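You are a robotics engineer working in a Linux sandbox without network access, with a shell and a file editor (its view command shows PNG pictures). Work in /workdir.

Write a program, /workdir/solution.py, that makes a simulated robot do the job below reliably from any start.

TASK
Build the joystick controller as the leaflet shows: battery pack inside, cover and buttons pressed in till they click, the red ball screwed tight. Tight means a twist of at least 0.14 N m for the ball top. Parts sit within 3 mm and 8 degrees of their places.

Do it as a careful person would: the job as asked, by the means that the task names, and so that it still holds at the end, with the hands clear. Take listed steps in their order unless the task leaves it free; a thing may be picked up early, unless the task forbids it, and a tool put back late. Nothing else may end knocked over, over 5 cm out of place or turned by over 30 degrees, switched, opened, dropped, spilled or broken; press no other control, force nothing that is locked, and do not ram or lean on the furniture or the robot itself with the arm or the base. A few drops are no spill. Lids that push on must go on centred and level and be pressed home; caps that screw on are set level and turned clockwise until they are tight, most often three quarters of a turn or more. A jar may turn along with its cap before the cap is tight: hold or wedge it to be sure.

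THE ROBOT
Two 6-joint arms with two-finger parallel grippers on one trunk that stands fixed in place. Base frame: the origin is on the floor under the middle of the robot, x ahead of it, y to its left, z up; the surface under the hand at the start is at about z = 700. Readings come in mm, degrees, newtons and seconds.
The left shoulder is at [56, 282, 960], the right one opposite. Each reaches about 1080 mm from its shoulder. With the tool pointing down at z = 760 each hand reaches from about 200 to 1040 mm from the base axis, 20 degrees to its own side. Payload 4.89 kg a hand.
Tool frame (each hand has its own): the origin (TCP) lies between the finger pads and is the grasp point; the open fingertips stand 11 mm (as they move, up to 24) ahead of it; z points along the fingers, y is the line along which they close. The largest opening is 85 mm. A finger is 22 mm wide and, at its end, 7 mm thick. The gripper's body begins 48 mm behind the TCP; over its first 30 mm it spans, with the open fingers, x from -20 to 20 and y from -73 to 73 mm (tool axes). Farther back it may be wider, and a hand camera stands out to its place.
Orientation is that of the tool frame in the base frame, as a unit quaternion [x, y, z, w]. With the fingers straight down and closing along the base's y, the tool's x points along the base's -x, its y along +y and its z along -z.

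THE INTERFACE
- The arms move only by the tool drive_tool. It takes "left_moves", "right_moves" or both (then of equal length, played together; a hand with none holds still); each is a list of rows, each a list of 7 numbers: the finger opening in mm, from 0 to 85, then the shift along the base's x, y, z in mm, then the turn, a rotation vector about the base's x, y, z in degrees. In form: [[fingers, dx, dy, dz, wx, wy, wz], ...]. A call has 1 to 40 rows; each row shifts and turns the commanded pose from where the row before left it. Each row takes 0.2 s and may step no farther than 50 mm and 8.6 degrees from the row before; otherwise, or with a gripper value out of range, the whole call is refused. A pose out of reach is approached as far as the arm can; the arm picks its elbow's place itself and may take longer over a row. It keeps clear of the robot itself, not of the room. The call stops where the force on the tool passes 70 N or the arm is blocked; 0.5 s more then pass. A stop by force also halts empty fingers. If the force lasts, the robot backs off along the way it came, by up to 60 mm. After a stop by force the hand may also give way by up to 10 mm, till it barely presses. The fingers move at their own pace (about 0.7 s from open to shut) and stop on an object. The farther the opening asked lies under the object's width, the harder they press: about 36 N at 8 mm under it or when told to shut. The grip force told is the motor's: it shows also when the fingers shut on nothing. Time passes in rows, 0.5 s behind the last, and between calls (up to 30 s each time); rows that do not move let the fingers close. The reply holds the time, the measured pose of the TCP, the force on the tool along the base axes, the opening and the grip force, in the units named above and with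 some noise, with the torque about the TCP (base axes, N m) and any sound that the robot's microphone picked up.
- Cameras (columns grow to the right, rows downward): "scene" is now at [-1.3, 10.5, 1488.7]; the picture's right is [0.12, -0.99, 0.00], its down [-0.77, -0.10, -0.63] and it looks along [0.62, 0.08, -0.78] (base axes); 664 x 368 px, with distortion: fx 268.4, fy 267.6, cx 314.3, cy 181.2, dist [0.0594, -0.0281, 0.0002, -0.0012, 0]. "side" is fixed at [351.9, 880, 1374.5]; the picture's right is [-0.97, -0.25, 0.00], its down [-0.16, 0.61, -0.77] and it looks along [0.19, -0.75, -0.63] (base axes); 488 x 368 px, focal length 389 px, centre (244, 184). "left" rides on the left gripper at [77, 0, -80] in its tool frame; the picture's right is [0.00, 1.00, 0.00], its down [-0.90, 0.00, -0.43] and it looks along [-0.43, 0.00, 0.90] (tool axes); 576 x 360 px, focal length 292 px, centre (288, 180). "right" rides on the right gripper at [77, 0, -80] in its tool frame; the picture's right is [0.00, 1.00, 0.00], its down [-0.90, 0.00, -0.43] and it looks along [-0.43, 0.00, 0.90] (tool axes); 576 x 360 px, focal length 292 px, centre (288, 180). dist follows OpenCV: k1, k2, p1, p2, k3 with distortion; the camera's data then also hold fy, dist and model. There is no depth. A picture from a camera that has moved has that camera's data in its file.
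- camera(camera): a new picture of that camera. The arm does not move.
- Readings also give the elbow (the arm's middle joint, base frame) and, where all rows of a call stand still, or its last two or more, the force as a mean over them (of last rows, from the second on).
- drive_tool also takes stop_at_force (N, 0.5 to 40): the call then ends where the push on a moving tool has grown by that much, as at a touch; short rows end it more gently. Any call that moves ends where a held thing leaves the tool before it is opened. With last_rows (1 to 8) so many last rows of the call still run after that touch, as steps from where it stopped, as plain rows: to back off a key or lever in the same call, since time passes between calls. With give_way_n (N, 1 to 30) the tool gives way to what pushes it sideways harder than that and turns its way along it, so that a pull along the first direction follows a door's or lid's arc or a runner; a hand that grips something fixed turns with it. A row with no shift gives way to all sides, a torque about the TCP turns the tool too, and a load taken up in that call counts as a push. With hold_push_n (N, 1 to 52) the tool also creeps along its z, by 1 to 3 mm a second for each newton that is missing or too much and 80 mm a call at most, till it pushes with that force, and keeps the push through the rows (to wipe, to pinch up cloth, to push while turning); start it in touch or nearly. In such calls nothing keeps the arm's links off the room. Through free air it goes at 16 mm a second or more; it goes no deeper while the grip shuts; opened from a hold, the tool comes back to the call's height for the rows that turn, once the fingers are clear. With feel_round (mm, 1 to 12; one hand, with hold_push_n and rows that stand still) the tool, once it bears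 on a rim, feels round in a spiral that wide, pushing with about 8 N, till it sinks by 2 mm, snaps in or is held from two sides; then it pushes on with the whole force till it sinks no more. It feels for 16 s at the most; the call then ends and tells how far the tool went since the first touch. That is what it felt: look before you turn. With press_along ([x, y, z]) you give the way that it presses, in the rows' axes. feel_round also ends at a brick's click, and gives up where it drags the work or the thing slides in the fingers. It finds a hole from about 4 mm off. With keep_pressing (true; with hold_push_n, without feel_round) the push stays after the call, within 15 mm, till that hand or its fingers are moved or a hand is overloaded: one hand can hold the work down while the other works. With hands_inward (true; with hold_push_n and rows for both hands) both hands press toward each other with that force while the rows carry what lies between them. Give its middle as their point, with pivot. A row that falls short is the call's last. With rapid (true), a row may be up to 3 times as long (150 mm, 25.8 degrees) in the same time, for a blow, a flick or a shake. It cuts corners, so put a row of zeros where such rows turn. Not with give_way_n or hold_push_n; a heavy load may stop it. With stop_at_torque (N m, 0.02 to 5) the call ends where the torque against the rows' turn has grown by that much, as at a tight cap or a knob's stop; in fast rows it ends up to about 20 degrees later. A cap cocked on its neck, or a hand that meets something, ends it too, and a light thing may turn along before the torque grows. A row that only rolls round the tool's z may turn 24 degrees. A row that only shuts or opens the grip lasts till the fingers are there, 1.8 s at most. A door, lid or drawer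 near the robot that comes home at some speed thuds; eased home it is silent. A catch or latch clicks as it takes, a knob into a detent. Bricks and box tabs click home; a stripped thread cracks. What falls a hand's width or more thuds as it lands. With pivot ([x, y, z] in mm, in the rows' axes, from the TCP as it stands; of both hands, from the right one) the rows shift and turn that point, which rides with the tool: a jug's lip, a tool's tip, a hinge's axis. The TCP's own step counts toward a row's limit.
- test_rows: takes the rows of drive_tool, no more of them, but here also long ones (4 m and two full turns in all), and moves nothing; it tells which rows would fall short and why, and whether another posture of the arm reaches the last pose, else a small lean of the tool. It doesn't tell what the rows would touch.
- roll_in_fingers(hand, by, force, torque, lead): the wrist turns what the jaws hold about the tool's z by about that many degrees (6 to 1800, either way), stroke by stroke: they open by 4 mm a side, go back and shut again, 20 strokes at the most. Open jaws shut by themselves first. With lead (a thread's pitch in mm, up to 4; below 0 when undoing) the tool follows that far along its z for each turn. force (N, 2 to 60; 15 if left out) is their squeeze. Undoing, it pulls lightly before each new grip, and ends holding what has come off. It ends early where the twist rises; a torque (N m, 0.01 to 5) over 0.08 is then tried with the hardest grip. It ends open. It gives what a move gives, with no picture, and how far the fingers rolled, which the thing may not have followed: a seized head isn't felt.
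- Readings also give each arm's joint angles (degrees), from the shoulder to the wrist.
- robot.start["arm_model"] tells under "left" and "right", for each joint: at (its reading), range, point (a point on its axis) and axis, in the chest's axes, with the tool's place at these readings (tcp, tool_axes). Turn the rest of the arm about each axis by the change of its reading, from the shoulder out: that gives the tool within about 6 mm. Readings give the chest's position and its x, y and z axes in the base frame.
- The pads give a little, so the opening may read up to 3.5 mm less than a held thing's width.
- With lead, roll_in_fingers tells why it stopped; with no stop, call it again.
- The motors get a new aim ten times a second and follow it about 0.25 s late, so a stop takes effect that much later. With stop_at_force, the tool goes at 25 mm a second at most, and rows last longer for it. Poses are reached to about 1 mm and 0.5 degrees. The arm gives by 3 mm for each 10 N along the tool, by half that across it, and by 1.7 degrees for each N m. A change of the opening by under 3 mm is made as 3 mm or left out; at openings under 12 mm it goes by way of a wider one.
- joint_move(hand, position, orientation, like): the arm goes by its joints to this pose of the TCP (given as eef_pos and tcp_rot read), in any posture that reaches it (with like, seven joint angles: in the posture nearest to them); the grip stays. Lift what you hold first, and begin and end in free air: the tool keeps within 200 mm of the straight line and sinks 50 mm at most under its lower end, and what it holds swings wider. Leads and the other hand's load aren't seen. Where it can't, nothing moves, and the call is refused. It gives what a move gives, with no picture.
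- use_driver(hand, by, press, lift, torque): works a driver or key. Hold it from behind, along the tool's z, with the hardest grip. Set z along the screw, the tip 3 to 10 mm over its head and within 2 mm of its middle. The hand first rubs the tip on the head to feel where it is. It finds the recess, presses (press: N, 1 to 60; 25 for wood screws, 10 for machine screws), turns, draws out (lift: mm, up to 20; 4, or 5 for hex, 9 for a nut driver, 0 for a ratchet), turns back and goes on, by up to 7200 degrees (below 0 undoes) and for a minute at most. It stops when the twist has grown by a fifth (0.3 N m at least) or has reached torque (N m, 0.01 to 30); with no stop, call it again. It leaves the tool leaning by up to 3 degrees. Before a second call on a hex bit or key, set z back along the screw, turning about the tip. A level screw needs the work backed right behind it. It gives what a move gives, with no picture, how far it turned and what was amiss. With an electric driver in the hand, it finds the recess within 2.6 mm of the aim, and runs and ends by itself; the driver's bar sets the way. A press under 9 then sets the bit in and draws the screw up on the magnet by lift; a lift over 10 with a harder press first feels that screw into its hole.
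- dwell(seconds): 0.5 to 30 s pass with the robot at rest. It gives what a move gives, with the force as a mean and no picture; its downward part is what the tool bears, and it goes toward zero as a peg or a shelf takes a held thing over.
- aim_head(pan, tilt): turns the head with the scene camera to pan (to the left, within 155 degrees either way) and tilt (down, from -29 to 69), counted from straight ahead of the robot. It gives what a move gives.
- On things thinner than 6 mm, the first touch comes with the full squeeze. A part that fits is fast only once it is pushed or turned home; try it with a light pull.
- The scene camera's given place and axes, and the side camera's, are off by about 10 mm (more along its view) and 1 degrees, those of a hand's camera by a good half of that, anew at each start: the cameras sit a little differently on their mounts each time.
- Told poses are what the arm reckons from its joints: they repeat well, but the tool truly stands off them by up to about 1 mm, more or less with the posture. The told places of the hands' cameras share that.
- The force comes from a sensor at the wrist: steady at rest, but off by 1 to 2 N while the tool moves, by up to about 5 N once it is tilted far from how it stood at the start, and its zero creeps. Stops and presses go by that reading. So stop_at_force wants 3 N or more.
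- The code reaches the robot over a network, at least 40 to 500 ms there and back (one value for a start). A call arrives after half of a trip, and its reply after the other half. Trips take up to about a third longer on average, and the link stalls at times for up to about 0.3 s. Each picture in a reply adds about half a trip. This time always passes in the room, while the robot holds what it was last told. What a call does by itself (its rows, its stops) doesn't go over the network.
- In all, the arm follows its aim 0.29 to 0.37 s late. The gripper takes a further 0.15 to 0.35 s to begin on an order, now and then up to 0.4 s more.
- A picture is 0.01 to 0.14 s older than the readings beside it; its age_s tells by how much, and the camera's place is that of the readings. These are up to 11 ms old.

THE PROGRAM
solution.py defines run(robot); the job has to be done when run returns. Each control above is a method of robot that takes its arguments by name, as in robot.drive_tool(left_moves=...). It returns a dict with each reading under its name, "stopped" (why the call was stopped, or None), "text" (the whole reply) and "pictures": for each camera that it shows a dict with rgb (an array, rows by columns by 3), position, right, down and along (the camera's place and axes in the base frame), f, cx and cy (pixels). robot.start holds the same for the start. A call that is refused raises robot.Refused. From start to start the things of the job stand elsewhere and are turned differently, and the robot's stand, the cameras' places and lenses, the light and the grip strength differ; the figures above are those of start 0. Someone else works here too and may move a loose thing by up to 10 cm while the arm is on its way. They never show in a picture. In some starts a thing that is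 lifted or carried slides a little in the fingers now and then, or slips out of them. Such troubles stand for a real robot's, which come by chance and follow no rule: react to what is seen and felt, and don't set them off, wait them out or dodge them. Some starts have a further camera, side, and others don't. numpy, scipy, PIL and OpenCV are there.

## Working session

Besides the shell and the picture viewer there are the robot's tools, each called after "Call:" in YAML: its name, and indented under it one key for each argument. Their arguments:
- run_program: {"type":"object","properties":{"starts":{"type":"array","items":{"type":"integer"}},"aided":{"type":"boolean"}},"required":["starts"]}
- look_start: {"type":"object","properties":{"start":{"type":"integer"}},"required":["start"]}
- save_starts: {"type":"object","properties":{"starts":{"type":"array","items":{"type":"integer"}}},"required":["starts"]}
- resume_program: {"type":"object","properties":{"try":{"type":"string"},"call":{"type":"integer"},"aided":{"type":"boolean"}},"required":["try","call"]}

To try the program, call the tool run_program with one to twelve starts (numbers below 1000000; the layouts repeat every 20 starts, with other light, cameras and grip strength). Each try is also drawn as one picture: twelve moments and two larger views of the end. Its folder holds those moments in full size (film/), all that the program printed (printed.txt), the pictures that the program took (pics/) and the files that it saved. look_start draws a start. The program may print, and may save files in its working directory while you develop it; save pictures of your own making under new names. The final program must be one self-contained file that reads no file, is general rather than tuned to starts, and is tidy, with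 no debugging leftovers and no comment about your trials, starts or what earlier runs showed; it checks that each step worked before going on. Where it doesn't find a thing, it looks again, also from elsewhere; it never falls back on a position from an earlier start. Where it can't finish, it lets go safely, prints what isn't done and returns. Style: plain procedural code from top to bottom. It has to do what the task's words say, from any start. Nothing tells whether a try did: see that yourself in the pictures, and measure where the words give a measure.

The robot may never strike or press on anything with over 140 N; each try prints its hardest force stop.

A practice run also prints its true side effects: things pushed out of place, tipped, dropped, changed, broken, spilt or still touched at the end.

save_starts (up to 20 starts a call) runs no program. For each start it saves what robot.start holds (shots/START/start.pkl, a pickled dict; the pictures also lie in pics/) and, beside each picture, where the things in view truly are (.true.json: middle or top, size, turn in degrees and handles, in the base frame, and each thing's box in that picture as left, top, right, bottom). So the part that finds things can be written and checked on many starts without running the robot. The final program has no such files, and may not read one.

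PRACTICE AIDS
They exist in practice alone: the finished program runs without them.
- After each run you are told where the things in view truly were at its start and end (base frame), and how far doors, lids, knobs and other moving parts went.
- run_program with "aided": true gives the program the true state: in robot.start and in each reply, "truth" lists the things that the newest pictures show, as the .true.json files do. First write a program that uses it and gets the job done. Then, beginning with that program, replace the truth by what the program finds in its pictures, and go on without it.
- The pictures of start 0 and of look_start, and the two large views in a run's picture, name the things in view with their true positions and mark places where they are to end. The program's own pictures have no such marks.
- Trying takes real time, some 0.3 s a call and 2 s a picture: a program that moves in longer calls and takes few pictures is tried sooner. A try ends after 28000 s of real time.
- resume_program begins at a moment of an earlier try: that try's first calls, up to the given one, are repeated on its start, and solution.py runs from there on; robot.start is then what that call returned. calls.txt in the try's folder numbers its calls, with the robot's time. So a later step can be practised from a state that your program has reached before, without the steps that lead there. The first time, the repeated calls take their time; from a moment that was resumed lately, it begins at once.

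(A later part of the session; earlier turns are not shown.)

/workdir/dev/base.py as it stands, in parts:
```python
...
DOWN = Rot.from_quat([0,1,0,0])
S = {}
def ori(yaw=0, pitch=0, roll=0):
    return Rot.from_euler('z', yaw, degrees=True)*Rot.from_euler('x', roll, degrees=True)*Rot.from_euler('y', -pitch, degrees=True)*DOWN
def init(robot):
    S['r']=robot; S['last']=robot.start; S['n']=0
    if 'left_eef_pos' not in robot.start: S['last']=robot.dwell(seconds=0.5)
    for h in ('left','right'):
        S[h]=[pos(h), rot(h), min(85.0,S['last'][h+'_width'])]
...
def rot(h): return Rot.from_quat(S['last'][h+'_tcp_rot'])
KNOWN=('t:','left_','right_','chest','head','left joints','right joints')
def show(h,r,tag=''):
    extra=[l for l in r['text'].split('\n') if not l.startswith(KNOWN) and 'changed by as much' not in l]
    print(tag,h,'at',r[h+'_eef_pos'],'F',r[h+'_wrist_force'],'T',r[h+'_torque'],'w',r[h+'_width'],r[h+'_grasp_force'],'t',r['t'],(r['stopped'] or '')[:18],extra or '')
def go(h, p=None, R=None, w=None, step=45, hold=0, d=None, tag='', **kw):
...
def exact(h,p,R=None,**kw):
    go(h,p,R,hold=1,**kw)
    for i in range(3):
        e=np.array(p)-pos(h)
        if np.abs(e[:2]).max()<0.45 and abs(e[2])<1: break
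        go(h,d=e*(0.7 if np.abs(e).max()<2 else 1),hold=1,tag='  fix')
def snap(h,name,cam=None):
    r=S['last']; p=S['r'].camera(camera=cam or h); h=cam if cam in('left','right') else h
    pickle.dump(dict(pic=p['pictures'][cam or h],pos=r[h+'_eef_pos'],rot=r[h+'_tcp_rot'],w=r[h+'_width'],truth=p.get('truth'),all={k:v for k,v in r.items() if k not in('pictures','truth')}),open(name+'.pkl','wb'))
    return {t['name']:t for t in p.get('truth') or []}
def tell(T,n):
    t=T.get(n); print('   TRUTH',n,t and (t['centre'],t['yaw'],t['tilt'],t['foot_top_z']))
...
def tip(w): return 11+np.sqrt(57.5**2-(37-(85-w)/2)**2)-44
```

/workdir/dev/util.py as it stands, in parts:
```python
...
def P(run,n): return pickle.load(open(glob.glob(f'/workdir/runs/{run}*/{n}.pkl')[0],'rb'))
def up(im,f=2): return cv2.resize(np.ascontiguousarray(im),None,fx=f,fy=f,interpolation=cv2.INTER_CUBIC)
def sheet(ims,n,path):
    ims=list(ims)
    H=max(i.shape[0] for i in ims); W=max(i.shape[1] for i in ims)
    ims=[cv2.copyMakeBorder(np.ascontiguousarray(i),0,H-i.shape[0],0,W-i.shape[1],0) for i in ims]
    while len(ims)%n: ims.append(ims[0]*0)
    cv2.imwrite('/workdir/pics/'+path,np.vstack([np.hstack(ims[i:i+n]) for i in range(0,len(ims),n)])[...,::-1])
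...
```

Call:
resume_program:
  try: "runs/005_start0"
  call: 92
  aided: true

```text
start 0: the program ran to its end; ended at 346 s after 145 calls; force stops 0; side effects: none; picture: runs/006_start0/film.png
truly, at the start (base frame, mm): battery pack middle [640.0, 375.0, 717.0], turned -90.0 degrees; lever sleeve middle [462.0, 519.0, 716.0], turned -29.0 degrees; dust washer middle [535.0, 335.0, 714.0], turned -90.0 degrees; red arcade button middle [585.0, -153.0, 721.0], turned -175.0 degrees; yellow arcade button middle [727.0, -221.0, 721.0], turned -175.0 degrees; green arcade button middle [652.0, -147.0, 721.0], turned -175.0 degrees; blue arcade button middle [659.0, -227.0, 721.0], turned -175.0 degrees; orange arcade button middle [591.0, -233.0, 721.0], turned -175.0 degrees; teal arcade button middle [517.0, -158.0, 721.0], turned -175.0 degrees; small white arcade button middle [524.0, -238.0, 721.0], turned -175.0 degrees; small pink arcade button middle [720.0, -141.0, 721.0], turned -175.0 degrees; battery cover middle [720.0, 375.0, 714.0], turned -90.0 degrees; ball top middle [587.0, 375.0, 721.0], turned -180.0 degrees; button tray middle [622.0, -190.0, 706.0], turned -85.0 degrees; lever parts tray middle [625.0, 375.0, 708.0], turned -90.0 degrees; joystick controller case middle [640.0, 100.0, 748.0], turned -90.0 degrees
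truly, at the end (base frame, mm): battery pack middle [708.0, 169.0, 735.0], turned -89.0 degrees; lever sleeve middle [615.0, 178.0, 769.0], turned -29.0 degrees; dust washer middle [576.0, 661.0, 701.0], turned -110.0 degrees; red arcade button middle [642.0, 88.0, 747.0], turned -173.0 degrees; yellow arcade button middle [652.0, 44.0, 747.0], turned -172.0 degrees; green arcade button middle [652.0, -147.0, 721.0], turned -175.0 degrees; blue arcade button middle [659.0, -227.0, 721.0], turned -175.0 degrees; orange arcade button middle [591.0, -233.0, 721.0], turned -175.0 degrees; teal arcade button middle [517.0, -158.0, 721.0], turned -175.0 degrees; small white arcade button middle [708.0, 55.0, 747.0], turned -171.0 degrees; small pink arcade button middle [720.0, -141.0, 721.0], turned -175.0 degrees; battery cover middle [708.0, 170.0, 758.0], turned -90.0 degrees; ball top middle [980.0, 402.0, 716.0], turned 62.0 degrees; joystick controller case middle [640.0, 100.0, 748.0], turned -90.0 degrees; lever parts tray middle [622.0, 339.0, 736.0], turned -79.0 degrees; joystick controller leaflet middle [910.0, 79.0, 833.0], turned -89.0 degrees
w 54.1 0.0 t 310.7  
 [615. 178. 850.] left at [615.1, 178.2, 849.9] F [-0.2, -1.0, 0.0] T [0.13, -0.02, 0.0] w 54.1 0.0 t 312.1  
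   TRUTH dust washer ([576.0, 661.0, 701.0], -110.0, 0, [700.0, 703.0])
 [587. 375. 850.] left at [586.9, 375.3, 849.8] F [-0.1, -1.6, -0.3] T [0.24, -0.02, 0.02] w 54.1 0.0 t 314.0  
 [587. 375. 790.] left at [586.8, 375.2, 789.8] F [0.0, -1.1, 0.9] T [0.15, 0.02, 0.04] w 54.1 0.1 t 315.3  
 [587.  375.  733.7] left at [587.3, 376.0, 737.5] F [-1.0, -0.7, 10.1] T [0.26, -0.1, 0.05] w 52.4 2.0 t 317.6  
  fix [586.7 374.  730. ] left at [587.2, 375.4, 736.3] F [-4.6, 2.7, 19.9] T [0.28, -0.15, 0.16] w 54.4 6.5 t 319.9  
  fix [587.  375.  733.7] left at [587.2, 376.2, 737.5] F [-1.3, -0.3, 4.3] T [0.04, -0.09, 0.01] w 50.0 0.8 t 321.1 stopped in row 2 ( ['stopped in row 2 (left hand): the held thing left the tool; the commanded pose is now the measured one']
  fix [587.  375.  733.7] left at [587.1, 375.6, 737.0] F [-3.4, 0.1, 13.1] T [0.19, -0.11, 0.04] w 50.7 2.6 t 322.3  
grip [587.  375.  733.7] left at [587.9, 376.8, 740.3] F [-1.2, -1.2, 5.0] T [0.02, -0.04, -0.01] w 23.1 0.4 t 324.0 stopped in row 1 ( ['stopped in row 1 (left hand): the held thing left the tool; the commanded pose is now the measured one']
 [587. 375. 870.] left at [587.4, 375.7, 869.2] F [-0.5, -1.1, -0.6] T [0.16, -0.07, 0.01] w 25.2 0.1 t 325.6  
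   TRUTH ball top ([980.0, 402.0, 716.0], 62.0, 157, [693.0, 739.0])
 [560.  50. 920.] left at [560.1, 50.6, 918.8] F [-0.4, -0.5, -0.2] T [0.08, -0.04, 0.02] w 25.2 0.1 t 328.3  
 [549.7  -8.5 931.3] right at [550.9, -13.5, 931.7] F [0.6, -13.6, 3.8] T [-0.24, 0.05, -0.22] w 0.0 27.4 t 332.2  
 [ 520. -380. 1000.] right at [518.7, -376.4, 999.5] F [-0.4, 0.0, -0.1] T [-0.01, -0.03, -0.02] w 0.0 27.4 t 335.9  
 [615. 178. 870.] left at [615.8, 179.1, 868.8] F [0.4, -0.3, 0.7] T [0.04, 0.06, 0.01] w 25.2 0.2 t 337.5  
 [615.  178.  827.7] left at [615.6, 179.2, 826.0] F [0.3, -0.6, 1.2] T [0.09, 0.05, 0.03] w 25.2 0.1 t 338.6  
  fix [614.6 177.2 828.9] left at [615.8, 178.1, 827.0] F [-0.3, -0.5, 0.5] T [0.06, -0.05, 0.01] w 25.2 0.1 t 339.8  
  fix [614.  177.1 829.5] left at [614.6, 177.8, 828.2] F [0.0, -0.3, 0.8] T [0.04, 0.0, 0.02] w 25.2 0.0 t 341.0  
   TRUTH ball top ([980.0, 402.0, 716.0], 62.0, 157, [693.0, 739.0])
insert [614.  177.1 811.5] left at [614.7, 178.0, 809.8] F [-0.1, -0.6, 0.5] T [0.08, 0.0, 0.03] w 25.2 0.1 t 345.5  
   TRUTH ball top ([980.0, 402.0, 716.0], 62.0, 157, [693.0, 739.0])
```

```bash
cd /workdir; sed -E 's/ T \[[^]]*\]//; s/\.0\b//g' runs/006_start0/printed.txt | grep -v "^  fix" | cut -c1-170 | sed -n '3,30p;62,118p'; python3 -c "
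import sys; sys.path.insert(0,'dev')
from util import *
sheet([up(P('006',n)['pic']['rgb'][::-1,::-1][0:300,88:488],1.0) for n in ['white_lift','white_side','red_lift','red_side','yellow_over','yellow_in','yellow_done','yellow_done2','sl_pre','sl_lift','sl_over','sl_done','wa_pre','wa_grip','wa_lift','ba_pre']],4,'c.png')
"
```

```text
 [ 524.  -238.   747.9] right at [524.2, -237.9, 747.9] F [0.2, -0.2, 0.5] w 44.5 0 t 136.7  
grip [ 524.  -238.   747.9] right at [524.2, -237.9, 747.9] F [0.3, -0.3, 0.4] w 27.5 35.1 t 138.9  
 [ 524. -238.  850.] right at [524, -237.8, 850] F [-0.4, -0.3, -0.3] w 27.5 35.5 t 140.5  
   TRUTH small white arcade button ([523, -238, 823], -175, 0, [807, 839])
 [560. -20. 900.] right at [560.5, -20, 899.6] F [-0.5, -0.3, -0.2] w 27.5 34.5 t 142.8  
 [553.   20.  923.5] left at [553.6, 20.8, 925.2] F [0.5, -4.8, -0.4] w 85.3 0 t 146.5  
 [600. 400. 950.] left at [600.5, 400.4, 950.2] F [-0.2, -0.8, 0.1] w 85.3 0 t 150  
 [708.  55. 850.] right at [708.2, 55.6, 849.1] F [0.2, 0.3, 0.2] w 27.5 35.5 t 151.6  
 [708.   55.  799.4] right at [708.3, 55.5, 799.1] F [-0.3, 0, 0] w 27.5 35.3 t 152.9  
   TRUTH small white arcade button ([708, 55, 772], -175, 0, [756, 789])
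insert [707.8  54.6 783.6] right at [708.1, 55.1, 783.6] F [0.3, -1, 0.4] w 27.5 34.9 t 156.6  
   TRUTH small white arcade button ([708, 55, 757], -175, 0, [741, 773])
release [707.8  54.6 783.6] right at [708, 55.1, 783.6] F [0.2, -0.4, 0.8] w 33.3 0.1 t 158.7  
 [707.8  54.6 813.6] right at [708.3, 55, 813.1] F [0.1, 0.9, -0.4] w 33.3 0.1 t 159.9  
   TRUTH small white arcade button ([708, 55, 749], -171, 0, [732, 765])
 [707.8  54.6 813.6] right at [708.2, 55.1, 813.1] F [-0.1, 0.3, -0.6] w 0 26.6 t 161.9  
touch [707.8  54.6 773.6] right at [708.6, 55.4, 789.1] F [-0.1, 0.1, 1.1] w 0 25.8 t 165.5 stopped in row 15  
push8 [708.6  55.4 789.1] right at [708.6, 55.7, 788.9] F [0.2, -0.2, 8] w 0 25.4 t 167.4  
push15 [708.6  55.7 788.9] right at [708.5, 55.2, 787.5] F [-1.3, 0, 13.3] w 0 26.2 t 169.4  ['heard: snap']
push25 [708.5  55.2 787.5] right at [708.6, 55.3, 787.4] F [-5, -1.5, 25.1] w 0 26.2 t 171.4  
push35 [708.6  55.3 787.4] right at [708.6, 55.4, 787.4] F [-7.3, -5.4, 34.9] w 0 25.6 t 173.3  
 [708.6  55.4 847.4] right at [708.3, 54.7, 829.2] F [0.4, 0.5, -0.1] w 0 27 t 174.7  
   TRUTH small white arcade button ([708, 55, 747], -171, 0, [731, 764])
 [708.  55. 860.] right at [707.8, 54.8, 860.2] F [0.1, 0.1, -0.3] w 0 26.9 t 176  
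 [ 585. -153.  830.] right at [584.6, -153.4, 829.7] F [0.5, 0.1, 0.1] w 50.3 0 t 178.2  
 [ 585.  -153.   747.3] right at [584.4, -153.2, 747.1] F [0.3, 0, 0.7] w 50.3 0 t 179.7  
grip [ 585.4 -152.9  747.5] right at [585, -153.1, 747.4] F [0.4, -0.3, 0.2] w 33.7 34.9 t 183.7  
 [ 585. -153.  850.] right at [584.4, -153.2, 850.3] F [-0.2, -0.2, -0.8] w 33.7 35.2 t 185.2  
release [652.1  43.4 782.8] right at [652.1, 43.8, 783] F [0.3, -0.4, 0.3] w 39.1 0.1 t 239.2  
 [652.1  43.4 812.8] right at [652.3, 44, 813.1] F [0.2, 0.3, 0] w 39.1 0.1 t 240.4  
   TRUTH yellow arcade button ([652, 44, 749], -172, 0, [732, 765])
 [652.1  43.4 812.8] right at [652.3, 44, 813.2] F [0.5, 0.5, 0.2] w 0 26.9 t 242.7  
touch [652.1  43.4 772.8] right at [652.1, 43.9, 789.1] F [-0.3, 0.1, 1.5] w 0 26 t 246.1 stopped in row 14  
push8 [652.1  43.9 789.1] right at [652.2, 44.1, 789] F [-1.8, -1.2, 6.6] w 0 25.9 t 248.1  
push15 [652.2  44.1 789. ] right at [652.3, 44.2, 788.8] F [-3.9, -2.7, 14.6] w 0 26.5 t 250.1  
push25 [652.3  44.2 788.8] right at [652.4, 44.3, 788.6] F [-6.3, -4.2, 24.6] w 0 25.6 t 252.1  
push35 [652.4  44.3 788.6] right at [651.7, 44, 787.5] F [-8.4, -5.7, 33.5] w 0 25.4 t 254  ['heard: snap']
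 [651.7  44.  847.5] right at [651.3, 44.1, 831.3] F [-0.3, 0, 0] w 0 27.1 t 255.4  
   TRUTH yellow arcade button ([652, 44, 747], -172, 0, [731, 764])
 [652.  44. 860.] right at [652.9, 44.3, 859.8] F [-0.1, -0.2, -0.4] w 0 27.1 t 256.7  
 [ 520. -380. 1000.] right at [520.7, -380.6, 999.5] F [-0.1, 0.4, 0.6] w 0 27.3 t 262  
 [462. 519. 820.] left at [462, 518.8, 820.6] F [0.6, -1.3, 0.5] w 40.1 0 t 264  
 [462.  519.  743.5] left at [462.6, 519, 743.5] F [-0.5, -1, 0.5] w 40.1 0.1 t 265.5  
grip [461.5 519.  743.2] left at [462.4, 519, 743.8] F [-0.4, -0.9, 0.4] w 13.9 31.9 t 271.2  
 [462. 519. 860.] left at [462.2, 519.2, 860.4] F [0.4, -0.5, -0.4] w 13.9 32 t 272.7  
   TRUTH lever sleeve ([462, 519, 833], -29, 0, [817, 850])
 [615. 178. 860.] left at [615.4, 178.3, 860.1] F [-0.2, -0.4, 0.7] w 13.9 31.5 t 275.4  
 [615.  178.  842.5] left at [615.5, 178.2, 842.3] F [-0.4, -1.2, -0.2] w 13.9 31.6 t 276.6  
   TRUTH lever sleeve ([614, 178, 815], -29, 0, [799, 832])
insert [614.3 177.7 798.6] left at [615.1, 178.2, 798.8] F [-0.1, -0.4, 0.8] w 13.9 31.9 t 284.2  
   TRUTH lever sleeve ([615, 178, 772], -29, 0, [755, 788])
release [614.3 177.7 798.6] left at [615.1, 178.2, 798.8] F [0.2, -0.5, 0.4] w 29.9 0.1 t 286.6  
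 [615. 178. 850.] left at [615.3, 178.4, 850.2] F [-0.1, -1, -0.2] w 29.9 0.1 t 288  
   TRUTH lever sleeve ([615, 178, 769], -29, 0, [753, 786])
 [535. 335. 850.] left at [535.5, 335, 850.7] F [-0.1, -0.7, 0.2] w 56.1 0.1 t 289.7  
 [535. 335. 790.] left at [535.4, 334.7, 790.3] F [-0.5, -0.6, 0.5] w 56.1 0 t 291  
 [535.  335.  731.6] left at [535.6, 335, 731.9] F [0.3, -1.6, 0.6] w 56.1 0.1 t 292.5  
grip [534.5 335.2 731.4] left at [534.5, 334.7, 731.4] F [-0.2, -1.3, 1.3] w 50 36.2 t 298.2  
 [535. 335. 860.] left at [535.3, 334.9, 860.1] F [0.2, -0.4, -2.8] w 50 35.9 t 299.9  
   TRUTH dust washer ([715, 333, 719], -94, 32, [706, 731])
 [615. 178. 860.] left at [614.2, 179.8, 860.1] F [0, -0.5, 0] w 32 0.1 t 301.8 stopped in row 4 ( ['stopped in row 4 (left hand): the held thing left the tool; the comma
 [615.  178.  817.6] left at [614.7, 178, 817.5] F [-0.3, -0.7, 0.6] w 32 0 t 302.9  
   TRUTH dust washer ([576, 661, 701], -110, 0, [700, 703])
insert [615.  178.  773.6] left at [614.7, 178.2, 776.3] F [-0.9, -0.2, 4.5] w 32 0.1 t 308.2  
   TRUTH dust washer ([576, 661, 701], -110, 0, [700, 703])
release [615.  178.  773.6] left at [614.7, 178.2, 776.3] F [0.2, -0.5, 0] w 54.1 0 t 310.7  
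 [615. 178. 850.] left at [615.1, 178.2, 849.9] F [-0.2, -1, 0] w 54.1 0 t 312.1  
   TRUTH dust washer ([576, 661, 701], -110, 0, [700, 703])
 [587. 375. 850.] left at [586.9, 375.3, 849.8] F [-0.1, -1.6, -0.3] w 54.1 0 t 314  
 [587. 375. 790.] left at [586.8, 375.2, 789.8] F [0, -1.1, 0.9] w 54.1 0.1 t 315.3  
 [587.  375.  733.7] left at [587.3, 376, 737.5] F [-1, -0.7, 10.1] w 52.4 2 t 317.6  
grip [587.  375.  733.7] left at [587.9, 376.8, 740.3] F [-1.2, -1.2, 5] w 23.1 0.4 t 324 stopped in row 1 ( ['stopped in row 1 (left hand): the held thing left the tool;
 [587. 375. 870.] left at [587.4, 375.7, 869.2] F [-0.5, -1.1, -0.6] w 25.2 0.1 t 325.6  
   TRUTH ball top ([980, 402, 716], 62, 157, [693, 739])
 [560.  50. 920.] left at [560.1, 50.6, 918.8] F [-0.4, -0.5, -0.2] w 25.2 0.1 t 328.3  
 [549.7  -8.5 931.3] right at [550.9, -13.5, 931.7] F [0.6, -13.6, 3.8] w 0 27.4 t 332.2  
 [ 520. -380. 1000.] right at [518.7, -376.4, 999.5] F [-0.4, 0, -0.1] w 0 27.4 t 335.9  
 [615. 178. 870.] left at [615.8, 179.1, 868.8] F [0.4, -0.3, 0.7] w 25.2 0.2 t 337.5  
 [615.  178.  827.7] left at [615.6, 179.2, 826] F [0.3, -0.6, 1.2] w 25.2 0.1 t 338.6  
   TRUTH ball top ([980, 402, 716], 62, 157, [693, 739])
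insert [614.  177.1 811.5] left at [614.7, 178, 809.8] F [-0.1, -0.6, 0.5] w 25.2 0.1 t 345.5  
   TRUTH ball top ([980, 402, 716], 62, 157, [693, 739])
```

View /workdir/pics/c.png

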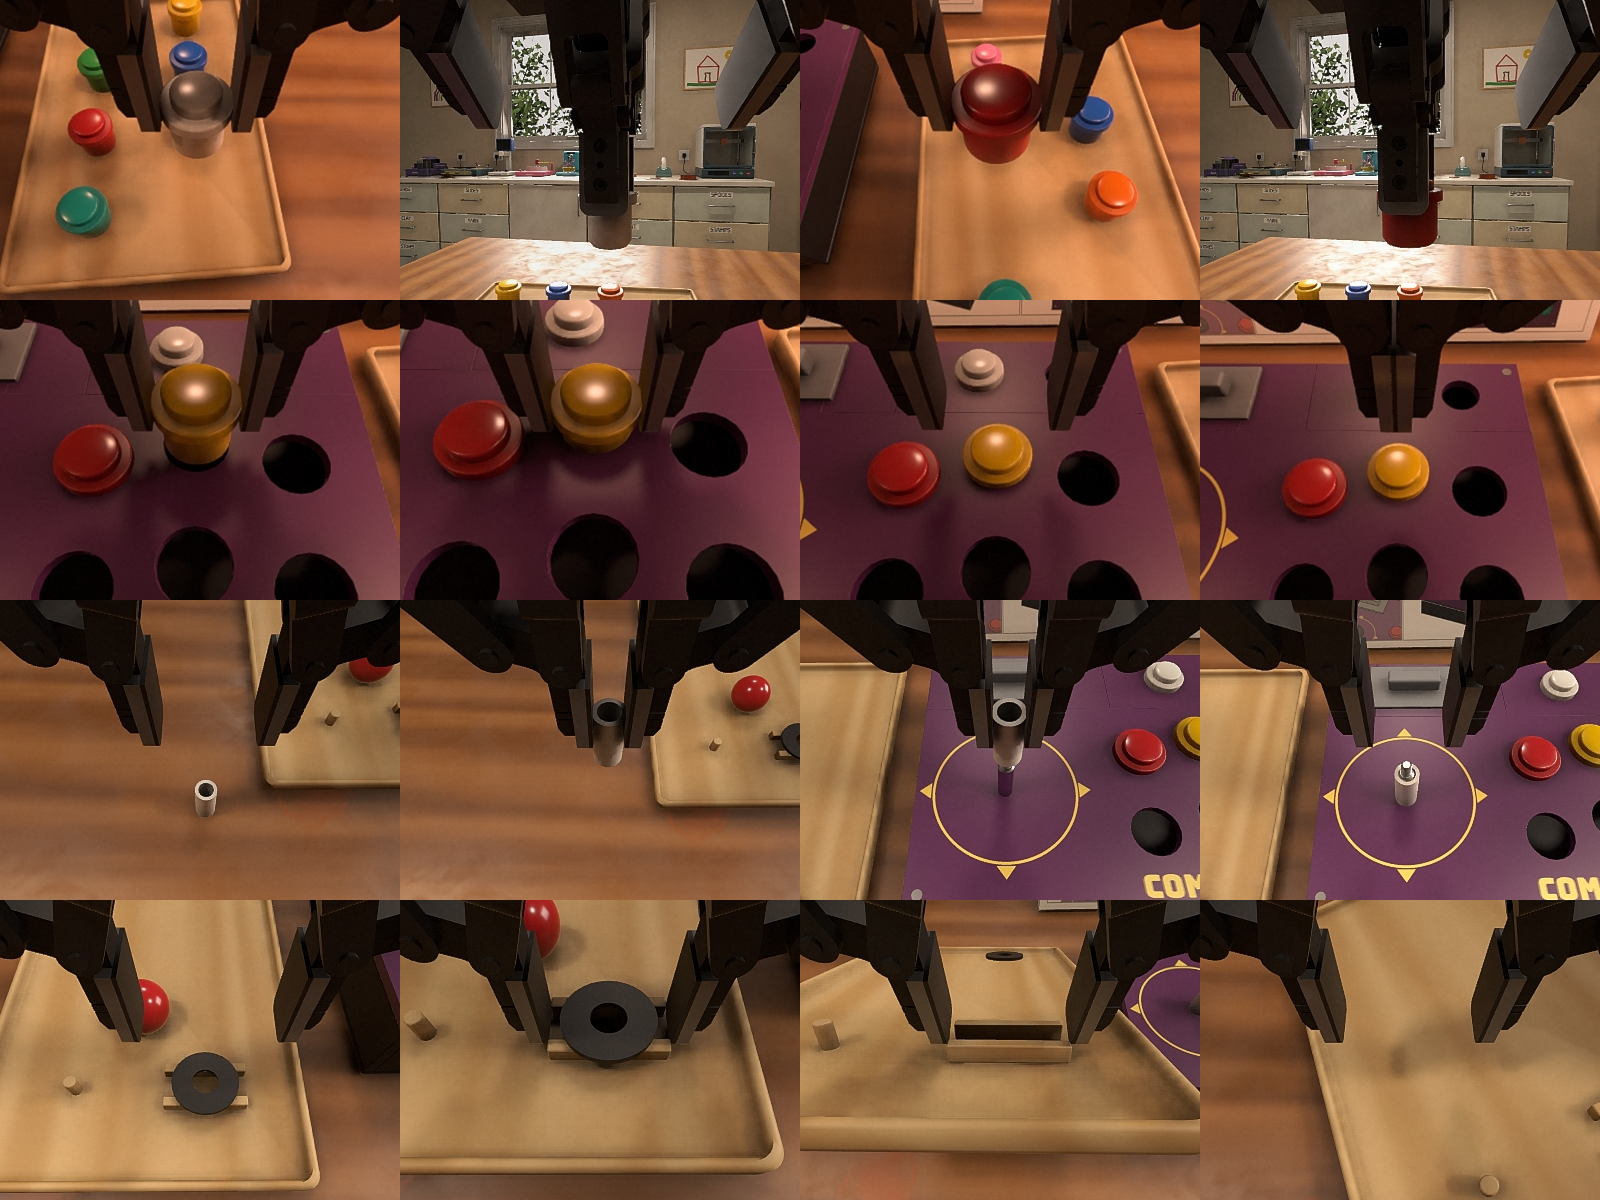

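```bash
cd /workdir
awk '$2>286 && $2<292' runs/006_start0/calls.txt; head -3 runs/006_start0/calls.txt; tail -2 runs/006_start0/calls.txt
cat dev/base.py > solution.py; cat >> solution.py <<'EOF'
def run(robot):
    init(robot)
    h='left'
    go(h,[535,335,850],ori(-90),w=52)
    go(h,[535,335,790],hold=1); snap(h,'wa_pre')
    exact(h,[535,335,713-4+tip(40)])
    go(h,w=32,hold=3,tag='grip')
    snap(h,'wa_grip')
    go(h,[535,335,860],hold=1); tell(snap(h,'wa_lift'),'dust washer')
    go(h,[615,178,860])
    exact(h,[615,178,796+3-4+tip(40)]); tell(snap(h,'wa_over'),'dust washer')
    go(h,d=[0,0,-44],step=2,stop_at_force=5,tag='insert')
    tell(snap(h,'wa_in'),'dust washer')
    go(h,w=54,hold=3,tag='release')
    go(h,[615,178,850],hold=1); tell(snap(h,'wa_done'),'dust washer')
    go(h,[587,375,850],ori(),w=52)
    go(h,[587,375,790],hold=1); snap(h,'ba_pre')
    exact(h,[587,375,719.5-9+tip(35)])
    go(h,w=25,hold=3,tag='grip')
    go(h,[587,375,870],hold=1); tell(snap(h,'ba_lift'),'ball top')
    go(h,[615,178,870])
    exact(h,[615,178,796+3+5.5+tip(35)]); tell(snap(h,'ba_over'),'ball top')
    go(h,d=[0,0,-18],step=1,stop_at_force=4,tag='insert')
    tell(snap(h,'ba_in'),'ball top')
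    go(h,hold=3,hold_push_n=5,tag='push')
    for i in range(4):
        r=robot.roll_in_fingers(hand=h,by=720,force=20,torque=0.2,lead=1.0); S['last']=r; show(h,r,'roll'); print([k for k in r if not k.startswith(('left','right'))])
        tell(snap(h,'ba_r%d'%i),'ball top')
EOF
```

```text
195 286.6 s drive_tool
196 288.0 s drive_tool
197 288.1 s camera
198 289.7 s drive_tool
199 291.0 s drive_tool
200 291.1 s camera
1 2.0 s drive_tool
2 4.7 s drive_tool
3 4.8 s camera
236 345.5 s drive_tool
237 345.5 s camera
```

Call:
resume_program:
  try: "runs/006_start0"
  call: 196
  aided: true

```text
start 0: the program ran to its end; ended at 551 s after 45 calls; force stops 0; side effects: none; picture: runs/007_start0/film.png
truly, at the start (base frame, mm): battery pack middle [640.0, 375.0, 717.0], turned -90.0 degrees; lever sleeve middle [462.0, 519.0, 716.0], turned -29.0 degrees; dust washer middle [535.0, 335.0, 714.0], turned -90.0 degrees; red arcade button middle [585.0, -153.0, 721.0], turned -175.0 degrees; yellow arcade button middle [727.0, -221.0, 721.0], turned -175.0 degrees; green arcade button middle [652.0, -147.0, 721.0], turned -175.0 degrees; blue arcade button middle [659.0, -227.0, 721.0], turned -175.0 degrees; orange arcade button middle [591.0, -233.0, 721.0], turned -175.0 degrees; teal arcade button middle [517.0, -158.0, 721.0], turned -175.0 degrees; small white arcade button middle [524.0, -238.0, 721.0], turned -175.0 degrees; small pink arcade button middle [720.0, -141.0, 721.0], turned -175.0 degrees; battery cover middle [720.0, 375.0, 714.0], turned -90.0 degrees; ball top middle [587.0, 375.0, 721.0], turned -180.0 degrees; button tray middle [622.0, -190.0, 706.0], turned -85.0 degrees; lever parts tray middle [625.0,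 375.0, 708.0], turned -90.0 degrees; joystick controller case middle [640.0, 100.0, 748.0], turned -90.0 degrees
truly, at the end (base frame, mm): lever sleeve middle [614.0, 178.0, 769.0], turned -33.0 degrees; dust washer middle [614.0, 178.0, 754.0], turned -90.0 degrees; red arcade button middle [642.0, 88.0, 747.0], turned -173.0 degrees; yellow arcade button middle [652.0, 44.0, 747.0], turned -171.0 degrees; green arcade button middle [652.0, -147.0, 721.0], turned -175.0 degrees; blue arcade button middle [659.0, -227.0, 721.0], turned -175.0 degrees; orange arcade button middle [591.0, -233.0, 721.0], turned -175.0 degrees; teal arcade button middle [517.0, -158.0, 721.0], turned -175.0 degrees; small white arcade button middle [708.0, 56.0, 747.0], turned -171.0 degrees; small pink arcade button middle [720.0, -141.0, 721.0], turned -175.0 degrees; battery cover middle [707.0, 171.0, 758.0], turned -90.0 degrees; ball top middle [614.0, 178.0, 802.0], turned 144.0 degrees; joystick controller case middle [640.0, 100.0, 748.0], turned -90.0 degrees; lever parts tray middle [625.0, 375.0, 708.0], turned -90.0 degrees; joystick controller leaflet middle [910.0, 79.0, 833.0], turned -89.0 degrees; game chip middle [810.0, 450.0, 703.0], turned 90.0 degrees
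 -1.5, -0.8] T [0.2, 0.01, 0.01] w 34.7 30.2 t 325.7  
   TRUTH ball top ([588.0, 375.0, 858.0], -180.0, 0, [841.0, 874.0])
 [615. 178. 870.] left at [615.5, 178.6, 869.9] F [-0.2, -0.7, -0.1] T [0.09, -0.01, 0.01] w 34.7 30.2 t 328.6  
 [615.  178.  827.7] left at [615.5, 177.4, 828.0] F [-0.4, -0.9, 0.1] T [0.11, -0.05, 0.02] w 34.7 30.1 t 330.6  
  fix [614.6 178.4 827.5] left at [615.5, 178.3, 827.9] F [0.2, -1.1, 0.2] T [0.15, 0.04, 0.03] w 34.7 30.5 t 331.8  
  fix [614.3 178.2 827.4] left at [615.5, 178.2, 827.8] F [0.0, -0.9, 0.2] T [0.11, 0.01, 0.02] w 34.7 30.1 t 333.0  
  fix [613.9 178.1 827.4] left at [614.5, 178.2, 827.6] F [0.0, -0.6, -0.1] T [0.09, 0.01, 0.02] w 34.7 30.2 t 334.1  
   TRUTH ball top ([615.0, 178.0, 815.0], -180.0, 0, [799.0, 831.0])
insert [613.9 178.1 809.4] left at [614.1, 178.5, 821.8] F [-0.8, 0.7, 1.9] T [0.01, 0.09, 0.03] w 34.7 29.9 t 336.4 stopped in row 7 ( 
   TRUTH ball top ([614.0, 178.0, 809.0], -180.0, 0, [793.0, 825.0])
push [614.1 178.5 821.8] left at [614.1, 178.5, 821.8] F [-1.5, 3.3, 6.0] T [0.06, 0.15, 0.02] w 34.7 30.0 t 338.1  
roll left at [614.3, 178.2, 821.1] F [-0.5, -1.0, 0.0] T [0.13, -0.06, 0.02] w 51.3 0.0 t 393.6  ['fingers rolled: 720.0', 'strokes: 6']
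['stopped', 'text', 't', 'chest position', 'chest axes', 'head pan, tilt', 'fingers rolled', 'strokes', 'truth', 'pictures']
   TRUTH ball top ([614.0, 178.0, 807.0], -179.0, 0, [791.0, 823.0])
roll left at [613.7, 178.2, 819.6] F [-0.1, -1.2, 0.3] T [0.17, 0.0, 0.02] w 51.3 0.1 t 451.3  ['fingers rolled: 720.0', 'strokes: 6']
['stopped', 'text', 't', 'chest position', 'chest axes', 'head pan, tilt', 'fingers rolled', 'strokes', 'truth', 'pictures']
   TRUTH ball top ([614.0, 178.0, 805.0], -179.0, 0, [789.0, 821.0])
roll left at [613.8, 178.1, 817.4] F [-0.1, -0.6, 0.2] T [0.09, 0.0, 0.02] w 51.3 0.2 t 508.1  ['fingers rolled: 720.0', 'strokes: 6']
['stopped', 'text', 't', 'chest position', 'chest axes', 'head pan, tilt', 'fingers rolled', 'strokes', 'truth', 'pictures']
   TRUTH ball top ([614.0, 178.0, 803.0], -178.0, 0, [787.0, 819.0])
roll left at [613.9, 177.9, 816.2] F [-0.2, -0.4, 0.1] T [0.05, -0.02, 0.01] w 51.3 0.2 t 550.4 the twist at the w ['fingers rolled: 385.0', 'strokes: 5', 'stopped: the twist at the wrist rose to the torque asked for']
['stopped', 'text', 't', 'chest position', 'chest axes', 'head pan, tilt', 'fingers rolled', 'strokes', 'truth', 'pictures']
   TRUTH ball top ([614.0, 178.0, 802.0], 144.0, 0, [786.0, 818.0])
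```

```bash
cd /workdir
sed -E 's/\.0\b//g' runs/007_start0/printed.txt | grep -v "^  fix" | cut -c1-170 | head -18; python3 -c "
import sys; sys.path.insert(0,'dev')
from util import *
sheet([up(P('007',n)['pic']['rgb'][::-1,::-1][0:300,88:488],1.0) for n in ['wa_pre','wa_lift','wa_over','wa_done','ba_lift','ba_over','ba_in','ba_r3']],4,'c.png')
"
```

```text
 [535. 335. 850.] left at [533.9, 335.2, 849.5] F [0.3, -0.8, 0.3] T [0.13, 0.04, 0.02] w 52 0.1 t 291.1  
 [535. 335. 790.] left at [534, 335.2, 788.8] F [-0.2, -1.1, 1.2] T [0.14, -0.02, 0.03] w 52 0.1 t 292.5  
 [535.  335.  731.6] left at [533.9, 335, 730.8] F [0, -0.7, 0.8] T [0.11, 0, 0.03] w 52 0 t 294  
grip [535.8 335.  732.2] left at [534.9, 335.1, 731.6] F [0.2, -0.9, 0.9] T [0.12, 0.03, 0.01] w 40.1 27.4 t 297.3  
 [535. 335. 860.] left at [533.7, 335.1, 859.4] F [0.2, -1.1, 0.5] T [0.16, 0.03, 0] w 40.1 27.6 t 298.9  
   TRUTH dust washer ([534, 335, 842], -90, 0, [841, 844])
 [615. 178. 860.] left at [613.7, 178.3, 858.6] F [0.2, -0.4, 0.1] T [0.05, 0.05, 0.01] w 40.1 28.2 t 300.8  
 [615.  178.  817.6] left at [614, 178.2, 816.8] F [0.4, -0.8, 0.2] T [0.11, 0.06, 0.03] w 40.1 28.1 t 301.9  
   TRUTH dust washer ([615, 178, 801], -90, 0, [799, 802])
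insert [616.1 177.6 774.9] left at [614.7, 178, 775.2] F [-0.7, -1.3, 1] T [0.19, -0.04, 0.02] w 40.1 28.8 t 309.9 stopped in row 22  
   TRUTH dust washer ([615, 178, 758], -90, 0, [757, 760])
release [614.7 178.  775.2] left at [614.7, 178, 775.3] F [-0.5, -1.3, 0.4] T [0.2, -0.07, 0.02] w 53.7 0.1 t 312  
 [615. 178. 850.] left at [615.1, 178.2, 849.7] F [0.2, -1.3, 0.5] T [0.18, 0.03, 0.01] w 53.7 0 t 313.4  
   TRUTH dust washer ([615, 178, 754], -90, 0, [753, 756])
 [587. 375. 850.] left at [587.9, 374.9, 850.2] F [0.2, -0.7, 0.3] T [0.11, 0.03, 0.01] w 53.7 0.1 t 316.6  
 [587. 375. 790.] left at [587.4, 375, 790] F [-0.4, -0.2, 0.7] T [0.03, -0.05, 0.02] w 53.7 0.1 t 318  
 [587.  375.  733.7] left at [587.6, 374.7, 733.7] F [-0.4, -1.1, 0.1] T [0.15, -0.05, 0.04] w 53.7 0 t 319.5  
grip [586.2 375.4 733.7] left at [586.6, 374.7, 733.9] F [0, -1, 1] T [0.16, -0.01, 0.03] w 34.7 30.4 t 324  
```

View /workdir/pics/c.png

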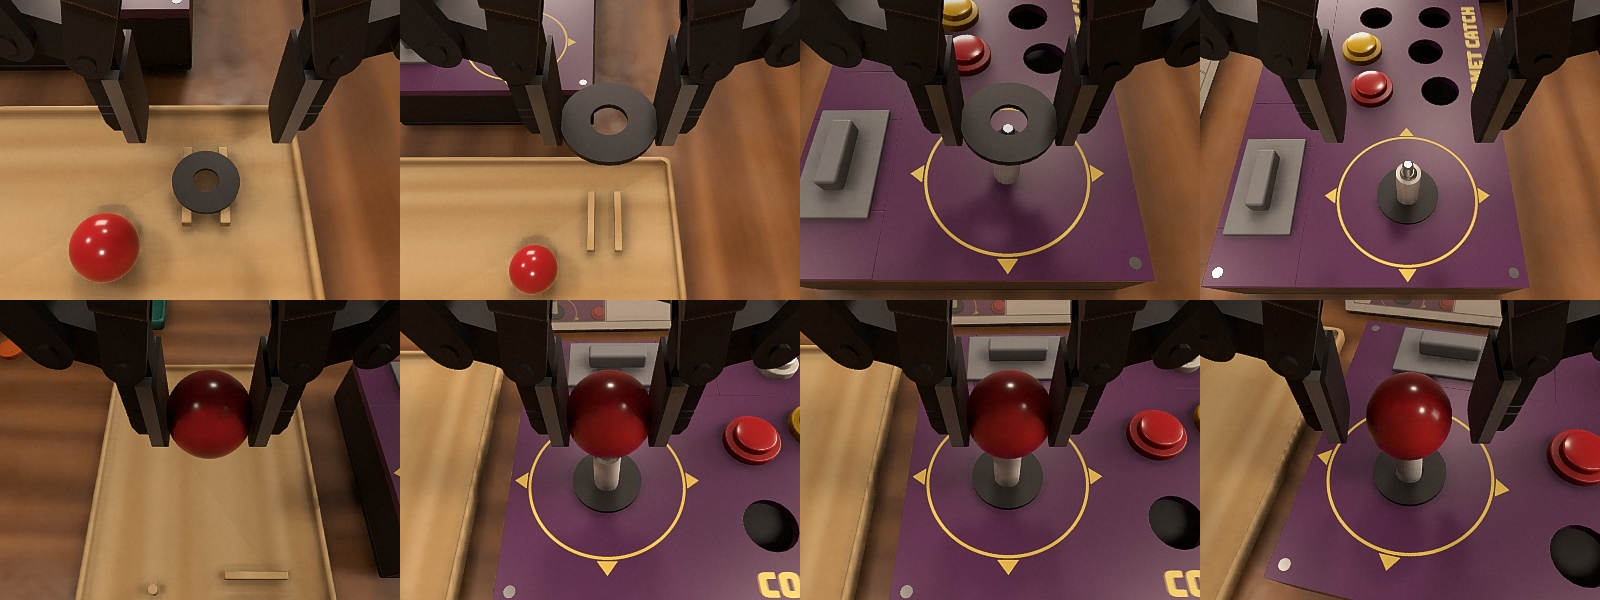

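```bash
cd /workdir; tail -4 runs/007_start0/calls.txt
cat dev/base.py > solution.py; cat >> solution.py <<'EOF'
def yaw(h): return (rot(h)*DOWN.inv()).as_euler('zyx',degrees=True)[0]
def run(robot):
    init(robot)
    h='left'
    y0=yaw(h); print(y0)
    go(h,R=ori(40),hold=2)
    go(h,w=0,hold=5,tag='grip')
    r=robot.dwell(seconds=1); S['last']=r; show(h,r,'dwell')
    for i in range(26):
        r=robot.drive_tool(left_moves=[[0,0,0,0,0,0,-(0.5 if i<8 else 2 if i<18 else 6)]]+[[0]*7]*3); S['last']=r
        print(i,round(yaw(h),2),r['left_torque'],r['left_wrist_force'],r['left_width'],r['left_grasp_force'],[l for l in r['text'].split('\n') if not l.startswith(KNOWN)])
        if i in (7,17,25):
            T=snap(h,'t%d'%i); tell(T,'ball top'); tell(T,'battery cover')
EOF
```

```text
238 508.1 s roll_in_fingers
239 508.2 s camera
240 550.4 s roll_in_fingers
241 550.5 s camera
```

Call:
resume_program:
  try: "runs/007_start0"
  call: 240
  aided: true

```text
start 0: the program ran to its end; ended at 598 s after 32 calls; force stops 0; side effects: joy ball is still touched; picture: runs/008_start0/film.png
truly, at the start (base frame, mm): battery pack middle [640.0, 375.0, 717.0], turned -90.0 degrees; lever sleeve middle [462.0, 519.0, 716.0], turned -29.0 degrees; dust washer middle [535.0, 335.0, 714.0], turned -90.0 degrees; red arcade button middle [585.0, -153.0, 721.0], turned -175.0 degrees; yellow arcade button middle [727.0, -221.0, 721.0], turned -175.0 degrees; green arcade button middle [652.0, -147.0, 721.0], turned -175.0 degrees; blue arcade button middle [659.0, -227.0, 721.0], turned -175.0 degrees; orange arcade button middle [591.0, -233.0, 721.0], turned -175.0 degrees; teal arcade button middle [517.0, -158.0, 721.0], turned -175.0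 degrees; small white arcade button middle [524.0, -238.0, 721.0], turned -175.0 degrees; small pink arcade button middle [720.0, -141.0, 721.0], turned -175.0 degrees; battery cover middle [720.0, 375.0, 714.0], turned -90.0 degrees; ball top middle [587.0, 375.0, 721.0], turned -180.0 degrees; button tray middle [622.0, -190.0, 706.0], turned -85.0 degrees; lever parts tray middle [625.0, 375.0, 708.0], turned -90.0 degrees; joystick controller case middle [640.0, 100.0, 748.0], turned -90.0 degrees
truly, at the end (base frame, mm): lever sleeve middle [614.0, 178.0, 769.0], turned -33.0 degrees; dust washer middle [614.0, 178.0, 754.0], turned -90.0 degrees; red arcade button middle [642.0, 88.0, 747.0], turned -173.0 degrees; yellow arcade button middle [652.0, 44.0, 747.0], turned -171.0 degrees; green arcade button middle [652.0, -147.0, 721.0], turned -175.0 degrees; blue arcade button middle [659.0, -227.0, 721.0], turned -175.0 degrees; orange arcade button middle [591.0, -233.0, 721.0], turned -175.0 degrees; teal arcade button middle [517.0, -158.0, 721.0], turned -175.0 degrees; small white arcade button middle [708.0, 56.0, 747.0], turned -171.0 degrees; small pink arcade button middle [720.0, -141.0, 721.0], turned -175.0 degrees; battery cover middle [707.0, 171.0, 758.0], turned -90.0 degrees; ball top middle [614.0, 178.0, 802.0], turned 119.0 degrees; joystick controller case middle [640.0, 100.0, 748.0], turned -90.0 degrees; lever parts tray middle [625.0, 375.0, 708.0], turned -90.0 degrees; joystick controller leaflet middle [910.0, 79.0, 833.0], turned -89.0 degrees; game chip middle [810.0, 450.0, 703.0], turned 90.0 degrees
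12.630494206880144
 [614.  178.1 816.2] left at [614.1, 178.2, 816.1] F [0.2, -1.4, -0.3] T [0.2, 0.04, 0.02] w 51.3 0.0 t 552.4  
grip [614.  178.1 816.2] left at [614.0, 178.3, 816.3] F [0.4, -1.7, -0.2] T [0.34, 0.04, -0.03] w 34.3 35.9 t 555.0  
dwell left at [614.0, 178.3, 816.3] F [0.8, -2.0, -0.2] T [0.37, 0.07, -0.03] w 34.3 35.6 t 556.6  
0 39.73 [0.33, 0.06, 0.11] [0.2, -0.9, 0.2] 34.3 35.3 []
1 39.26 [0.14, 0.01, 0.11] [0.4, -2.1, -0.6] 34.3 35.9 []
2 39.01 [0.05, 0.05, 0.15] [-0.5, -0.4, 1.0] 34.3 35.6 []
3 38.54 [0.38, 0.03, 0.09] [0.2, -1.6, -0.5] 34.3 35.8 []
4 38.03 [0.07, 0.02, 0.19] [-0.1, -2.0, 0.0] 34.3 35.7 []
5 37.56 [0.37, 0.05, 0.1] [0.4, -1.7, -0.5] 34.3 35.6 []
6 37.09 [0.01, 0.02, 0.18] [-0.3, -0.6, 0.4] 34.3 36.0 []
7 36.62 [0.13, 0.08, 0.17] [-0.1, -0.3, 0.3] 34.3 35.6 []
   TRUTH ball top ([614.0, 178.0, 802.0], 141.0, 0, [786.0, 818.0])
   TRUTH battery cover ([707.0, 171.0, 758.0], -90.0, 0, [749.0, 767.0])
8 34.3 [0.28, 0.09, 0.19] [-0.3, -0.4, -0.1] 34.3 35.7 []
9 32.63 [-0.08, -0.08, 0.23] [-2.0, 0.2, 1.7] 34.3 35.9 []
10 30.49 [0.28, 0.07, 0.15] [0.2, -0.1, -0.5] 34.3 36.3 []
11 28.49 [0.05, 0.01, 0.29] [-1.6, 0.7, 1.7] 34.3 35.6 []
12 26.82 [-0.11, -0.09, 0.26] [-2.1, 0.3, 1.7] 34.3 35.5 []
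13 24.6 [-0.1, -0.05, 0.3] [-2.0, 0.6, 2.2] 34.3 35.6 []
14 22.73 [0.38, 0.02, 0.24] [-0.1, -0.2, -0.1] 34.3 36.4 []
15 20.62 [0.49, 0.06, 0.16] [0.8, -2.0, -0.2] 34.3 35.8 []
16 18.75 [0.29, -0.01, 0.31] [-0.9, 0.0, 0.3] 34.3 36.4 []
17 16.79 [0.05, -0.06, 0.45] [-1.2, 0.2, 1.2] 34.3 35.5 []
   TRUTH ball top ([614.0, 178.0, 802.0], 123.0, 0, [786.0, 818.0])
   TRUTH battery cover ([707.0, 171.0, 758.0], -90.0, 0, [749.0, 767.0])
18 10.67 [0.06, -0.1, 0.32] [0.0, -1.7, 0.3] 34.7 35.5 []
19 4.59 [0.13, -0.1, 0.29] [-0.5, -1.5, 0.6] 34.7 35.7 []
20 -1.15 [0.17, -0.01, 0.28] [0.2, -0.9, 0.7] 34.0 35.9 []
21 -7.34 [-0.15, 0.05, 0.38] [0.5, -1.2, 0.2] 34.3 36.0 []
22 -13.44 [-0.15, 0.06, 0.3] [0.1, -0.8, 0.1] 34.7 35.9 []
23 -19.45 [0.0, -0.06, 0.26] [-0.6, 1.8, 0.1] 34.7 35.9 []
24 -25.54 [0.34, -0.07, 0.25] [0.3, 2.7, -0.5] 34.3 35.6 []
25 -31.21 [0.07, -0.04, 0.47] [0.8, 1.1, 0.2] 34.3 35.7 []
   TRUTH ball top ([614.0, 178.0, 802.0], 119.0, 0, [786.0, 818.0])
   TRUTH battery cover ([707.0, 171.0, 758.0], -90.0, 0, [749.0, 767.0])
```

```bash
cd /workdir; cat runs/008_start0/printed.txt
```

```text
12.630494206880144
 [614.  178.1 816.2] left at [614.1, 178.2, 816.1] F [0.2, -1.4, -0.3] T [0.2, 0.04, 0.02] w 51.3 0.0 t 552.4  
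grip [614.  178.1 816.2] left at [614.0, 178.3, 816.3] F [0.4, -1.7, -0.2] T [0.34, 0.04, -0.03] w 34.3 35.9 t 555.0  
dwell left at [614.0, 178.3, 816.3] F [0.8, -2.0, -0.2] T [0.37, 0.07, -0.03] w 34.3 35.6 t 556.6  
0 39.73 [0.33, 0.06, 0.11] [0.2, -0.9, 0.2] 34.3 35.3 []
1 39.26 [0.14, 0.01, 0.11] [0.4, -2.1, -0.6] 34.3 35.9 []
2 39.01 [0.05, 0.05, 0.15] [-0.5, -0.4, 1.0] 34.3 35.6 []
3 38.54 [0.38, 0.03, 0.09] [0.2, -1.6, -0.5] 34.3 35.8 []
4 38.03 [0.07, 0.02, 0.19] [-0.1, -2.0, 0.0] 34.3 35.7 []
5 37.56 [0.37, 0.05, 0.1] [0.4, -1.7, -0.5] 34.3 35.6 []
6 37.09 [0.01, 0.02, 0.18] [-0.3, -0.6, 0.4] 34.3 36.0 []
7 36.62 [0.13, 0.08, 0.17] [-0.1, -0.3, 0.3] 34.3 35.6 []
   TRUTH ball top ([614.0, 178.0, 802.0], 141.0, 0, [786.0, 818.0])
   TRUTH battery cover ([707.0, 171.0, 758.0], -90.0, 0, [749.0, 767.0])
8 34.3 [0.28, 0.09, 0.19] [-0.3, -0.4, -0.1] 34.3 35.7 []
9 32.63 [-0.08, -0.08, 0.23] [-2.0, 0.2, 1.7] 34.3 35.9 []
10 30.49 [0.28, 0.07, 0.15] [0.2, -0.1, -0.5] 34.3 36.3 []
11 28.49 [0.05, 0.01, 0.29] [-1.6, 0.7, 1.7] 34.3 35.6 []
12 26.82 [-0.11, -0.09, 0.26] [-2.1, 0.3, 1.7] 34.3 35.5 []
13 24.6 [-0.1, -0.05, 0.3] [-2.0, 0.6, 2.2] 34.3 35.6 []
14 22.73 [0.38, 0.02, 0.24] [-0.1, -0.2, -0.1] 34.3 36.4 []
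15 20.62 [0.49, 0.06, 0.16] [0.8, -2.0, -0.2] 34.3 35.8 []
16 18.75 [0.29, -0.01, 0.31] [-0.9, 0.0, 0.3] 34.3 36.4 []
17 16.79 [0.05, -0.06, 0.45] [-1.2, 0.2, 1.2] 34.3 35.5 []
   TRUTH ball top ([614.0, 178.0, 802.0], 123.0, 0, [786.0, 818.0])
   TRUTH battery cover ([707.0, 171.0, 758.0], -90.0, 0, [749.0, 767.0])
18 10.67 [0.06, -0.1, 0.32] [0.0, -1.7, 0.3] 34.7 35.5 []
19 4.59 [0.13, -0.1, 0.29] [-0.5, -1.5, 0.6] 34.7 35.7 []
20 -1.15 [0.17, -0.01, 0.28] [0.2, -0.9, 0.7] 34.0 35.9 []
21 -7.34 [-0.15, 0.05, 0.38] [0.5, -1.2, 0.2] 34.3 36.0 []
22 -13.44 [-0.15, 0.06, 0.3] [0.1, -0.8, 0.1] 34.7 35.9 []
23 -19.45 [0.0, -0.06, 0.26] [-0.6, 1.8, 0.1] 34.7 35.9 []
24 -25.54 [0.34, -0.07, 0.25] [0.3, 2.7, -0.5] 34.3 35.6 []
25 -31.21 [0.07, -0.04, 0.47] [0.8, 1.1, 0.2] 34.3 35.7 []
   TRUTH ball top ([614.0, 178.0, 802.0], 119.0, 0, [786.0, 818.0])
   TRUTH battery cover ([707.0, 171.0, 758.0], -90.0, 0, [749.0, 767.0])
```

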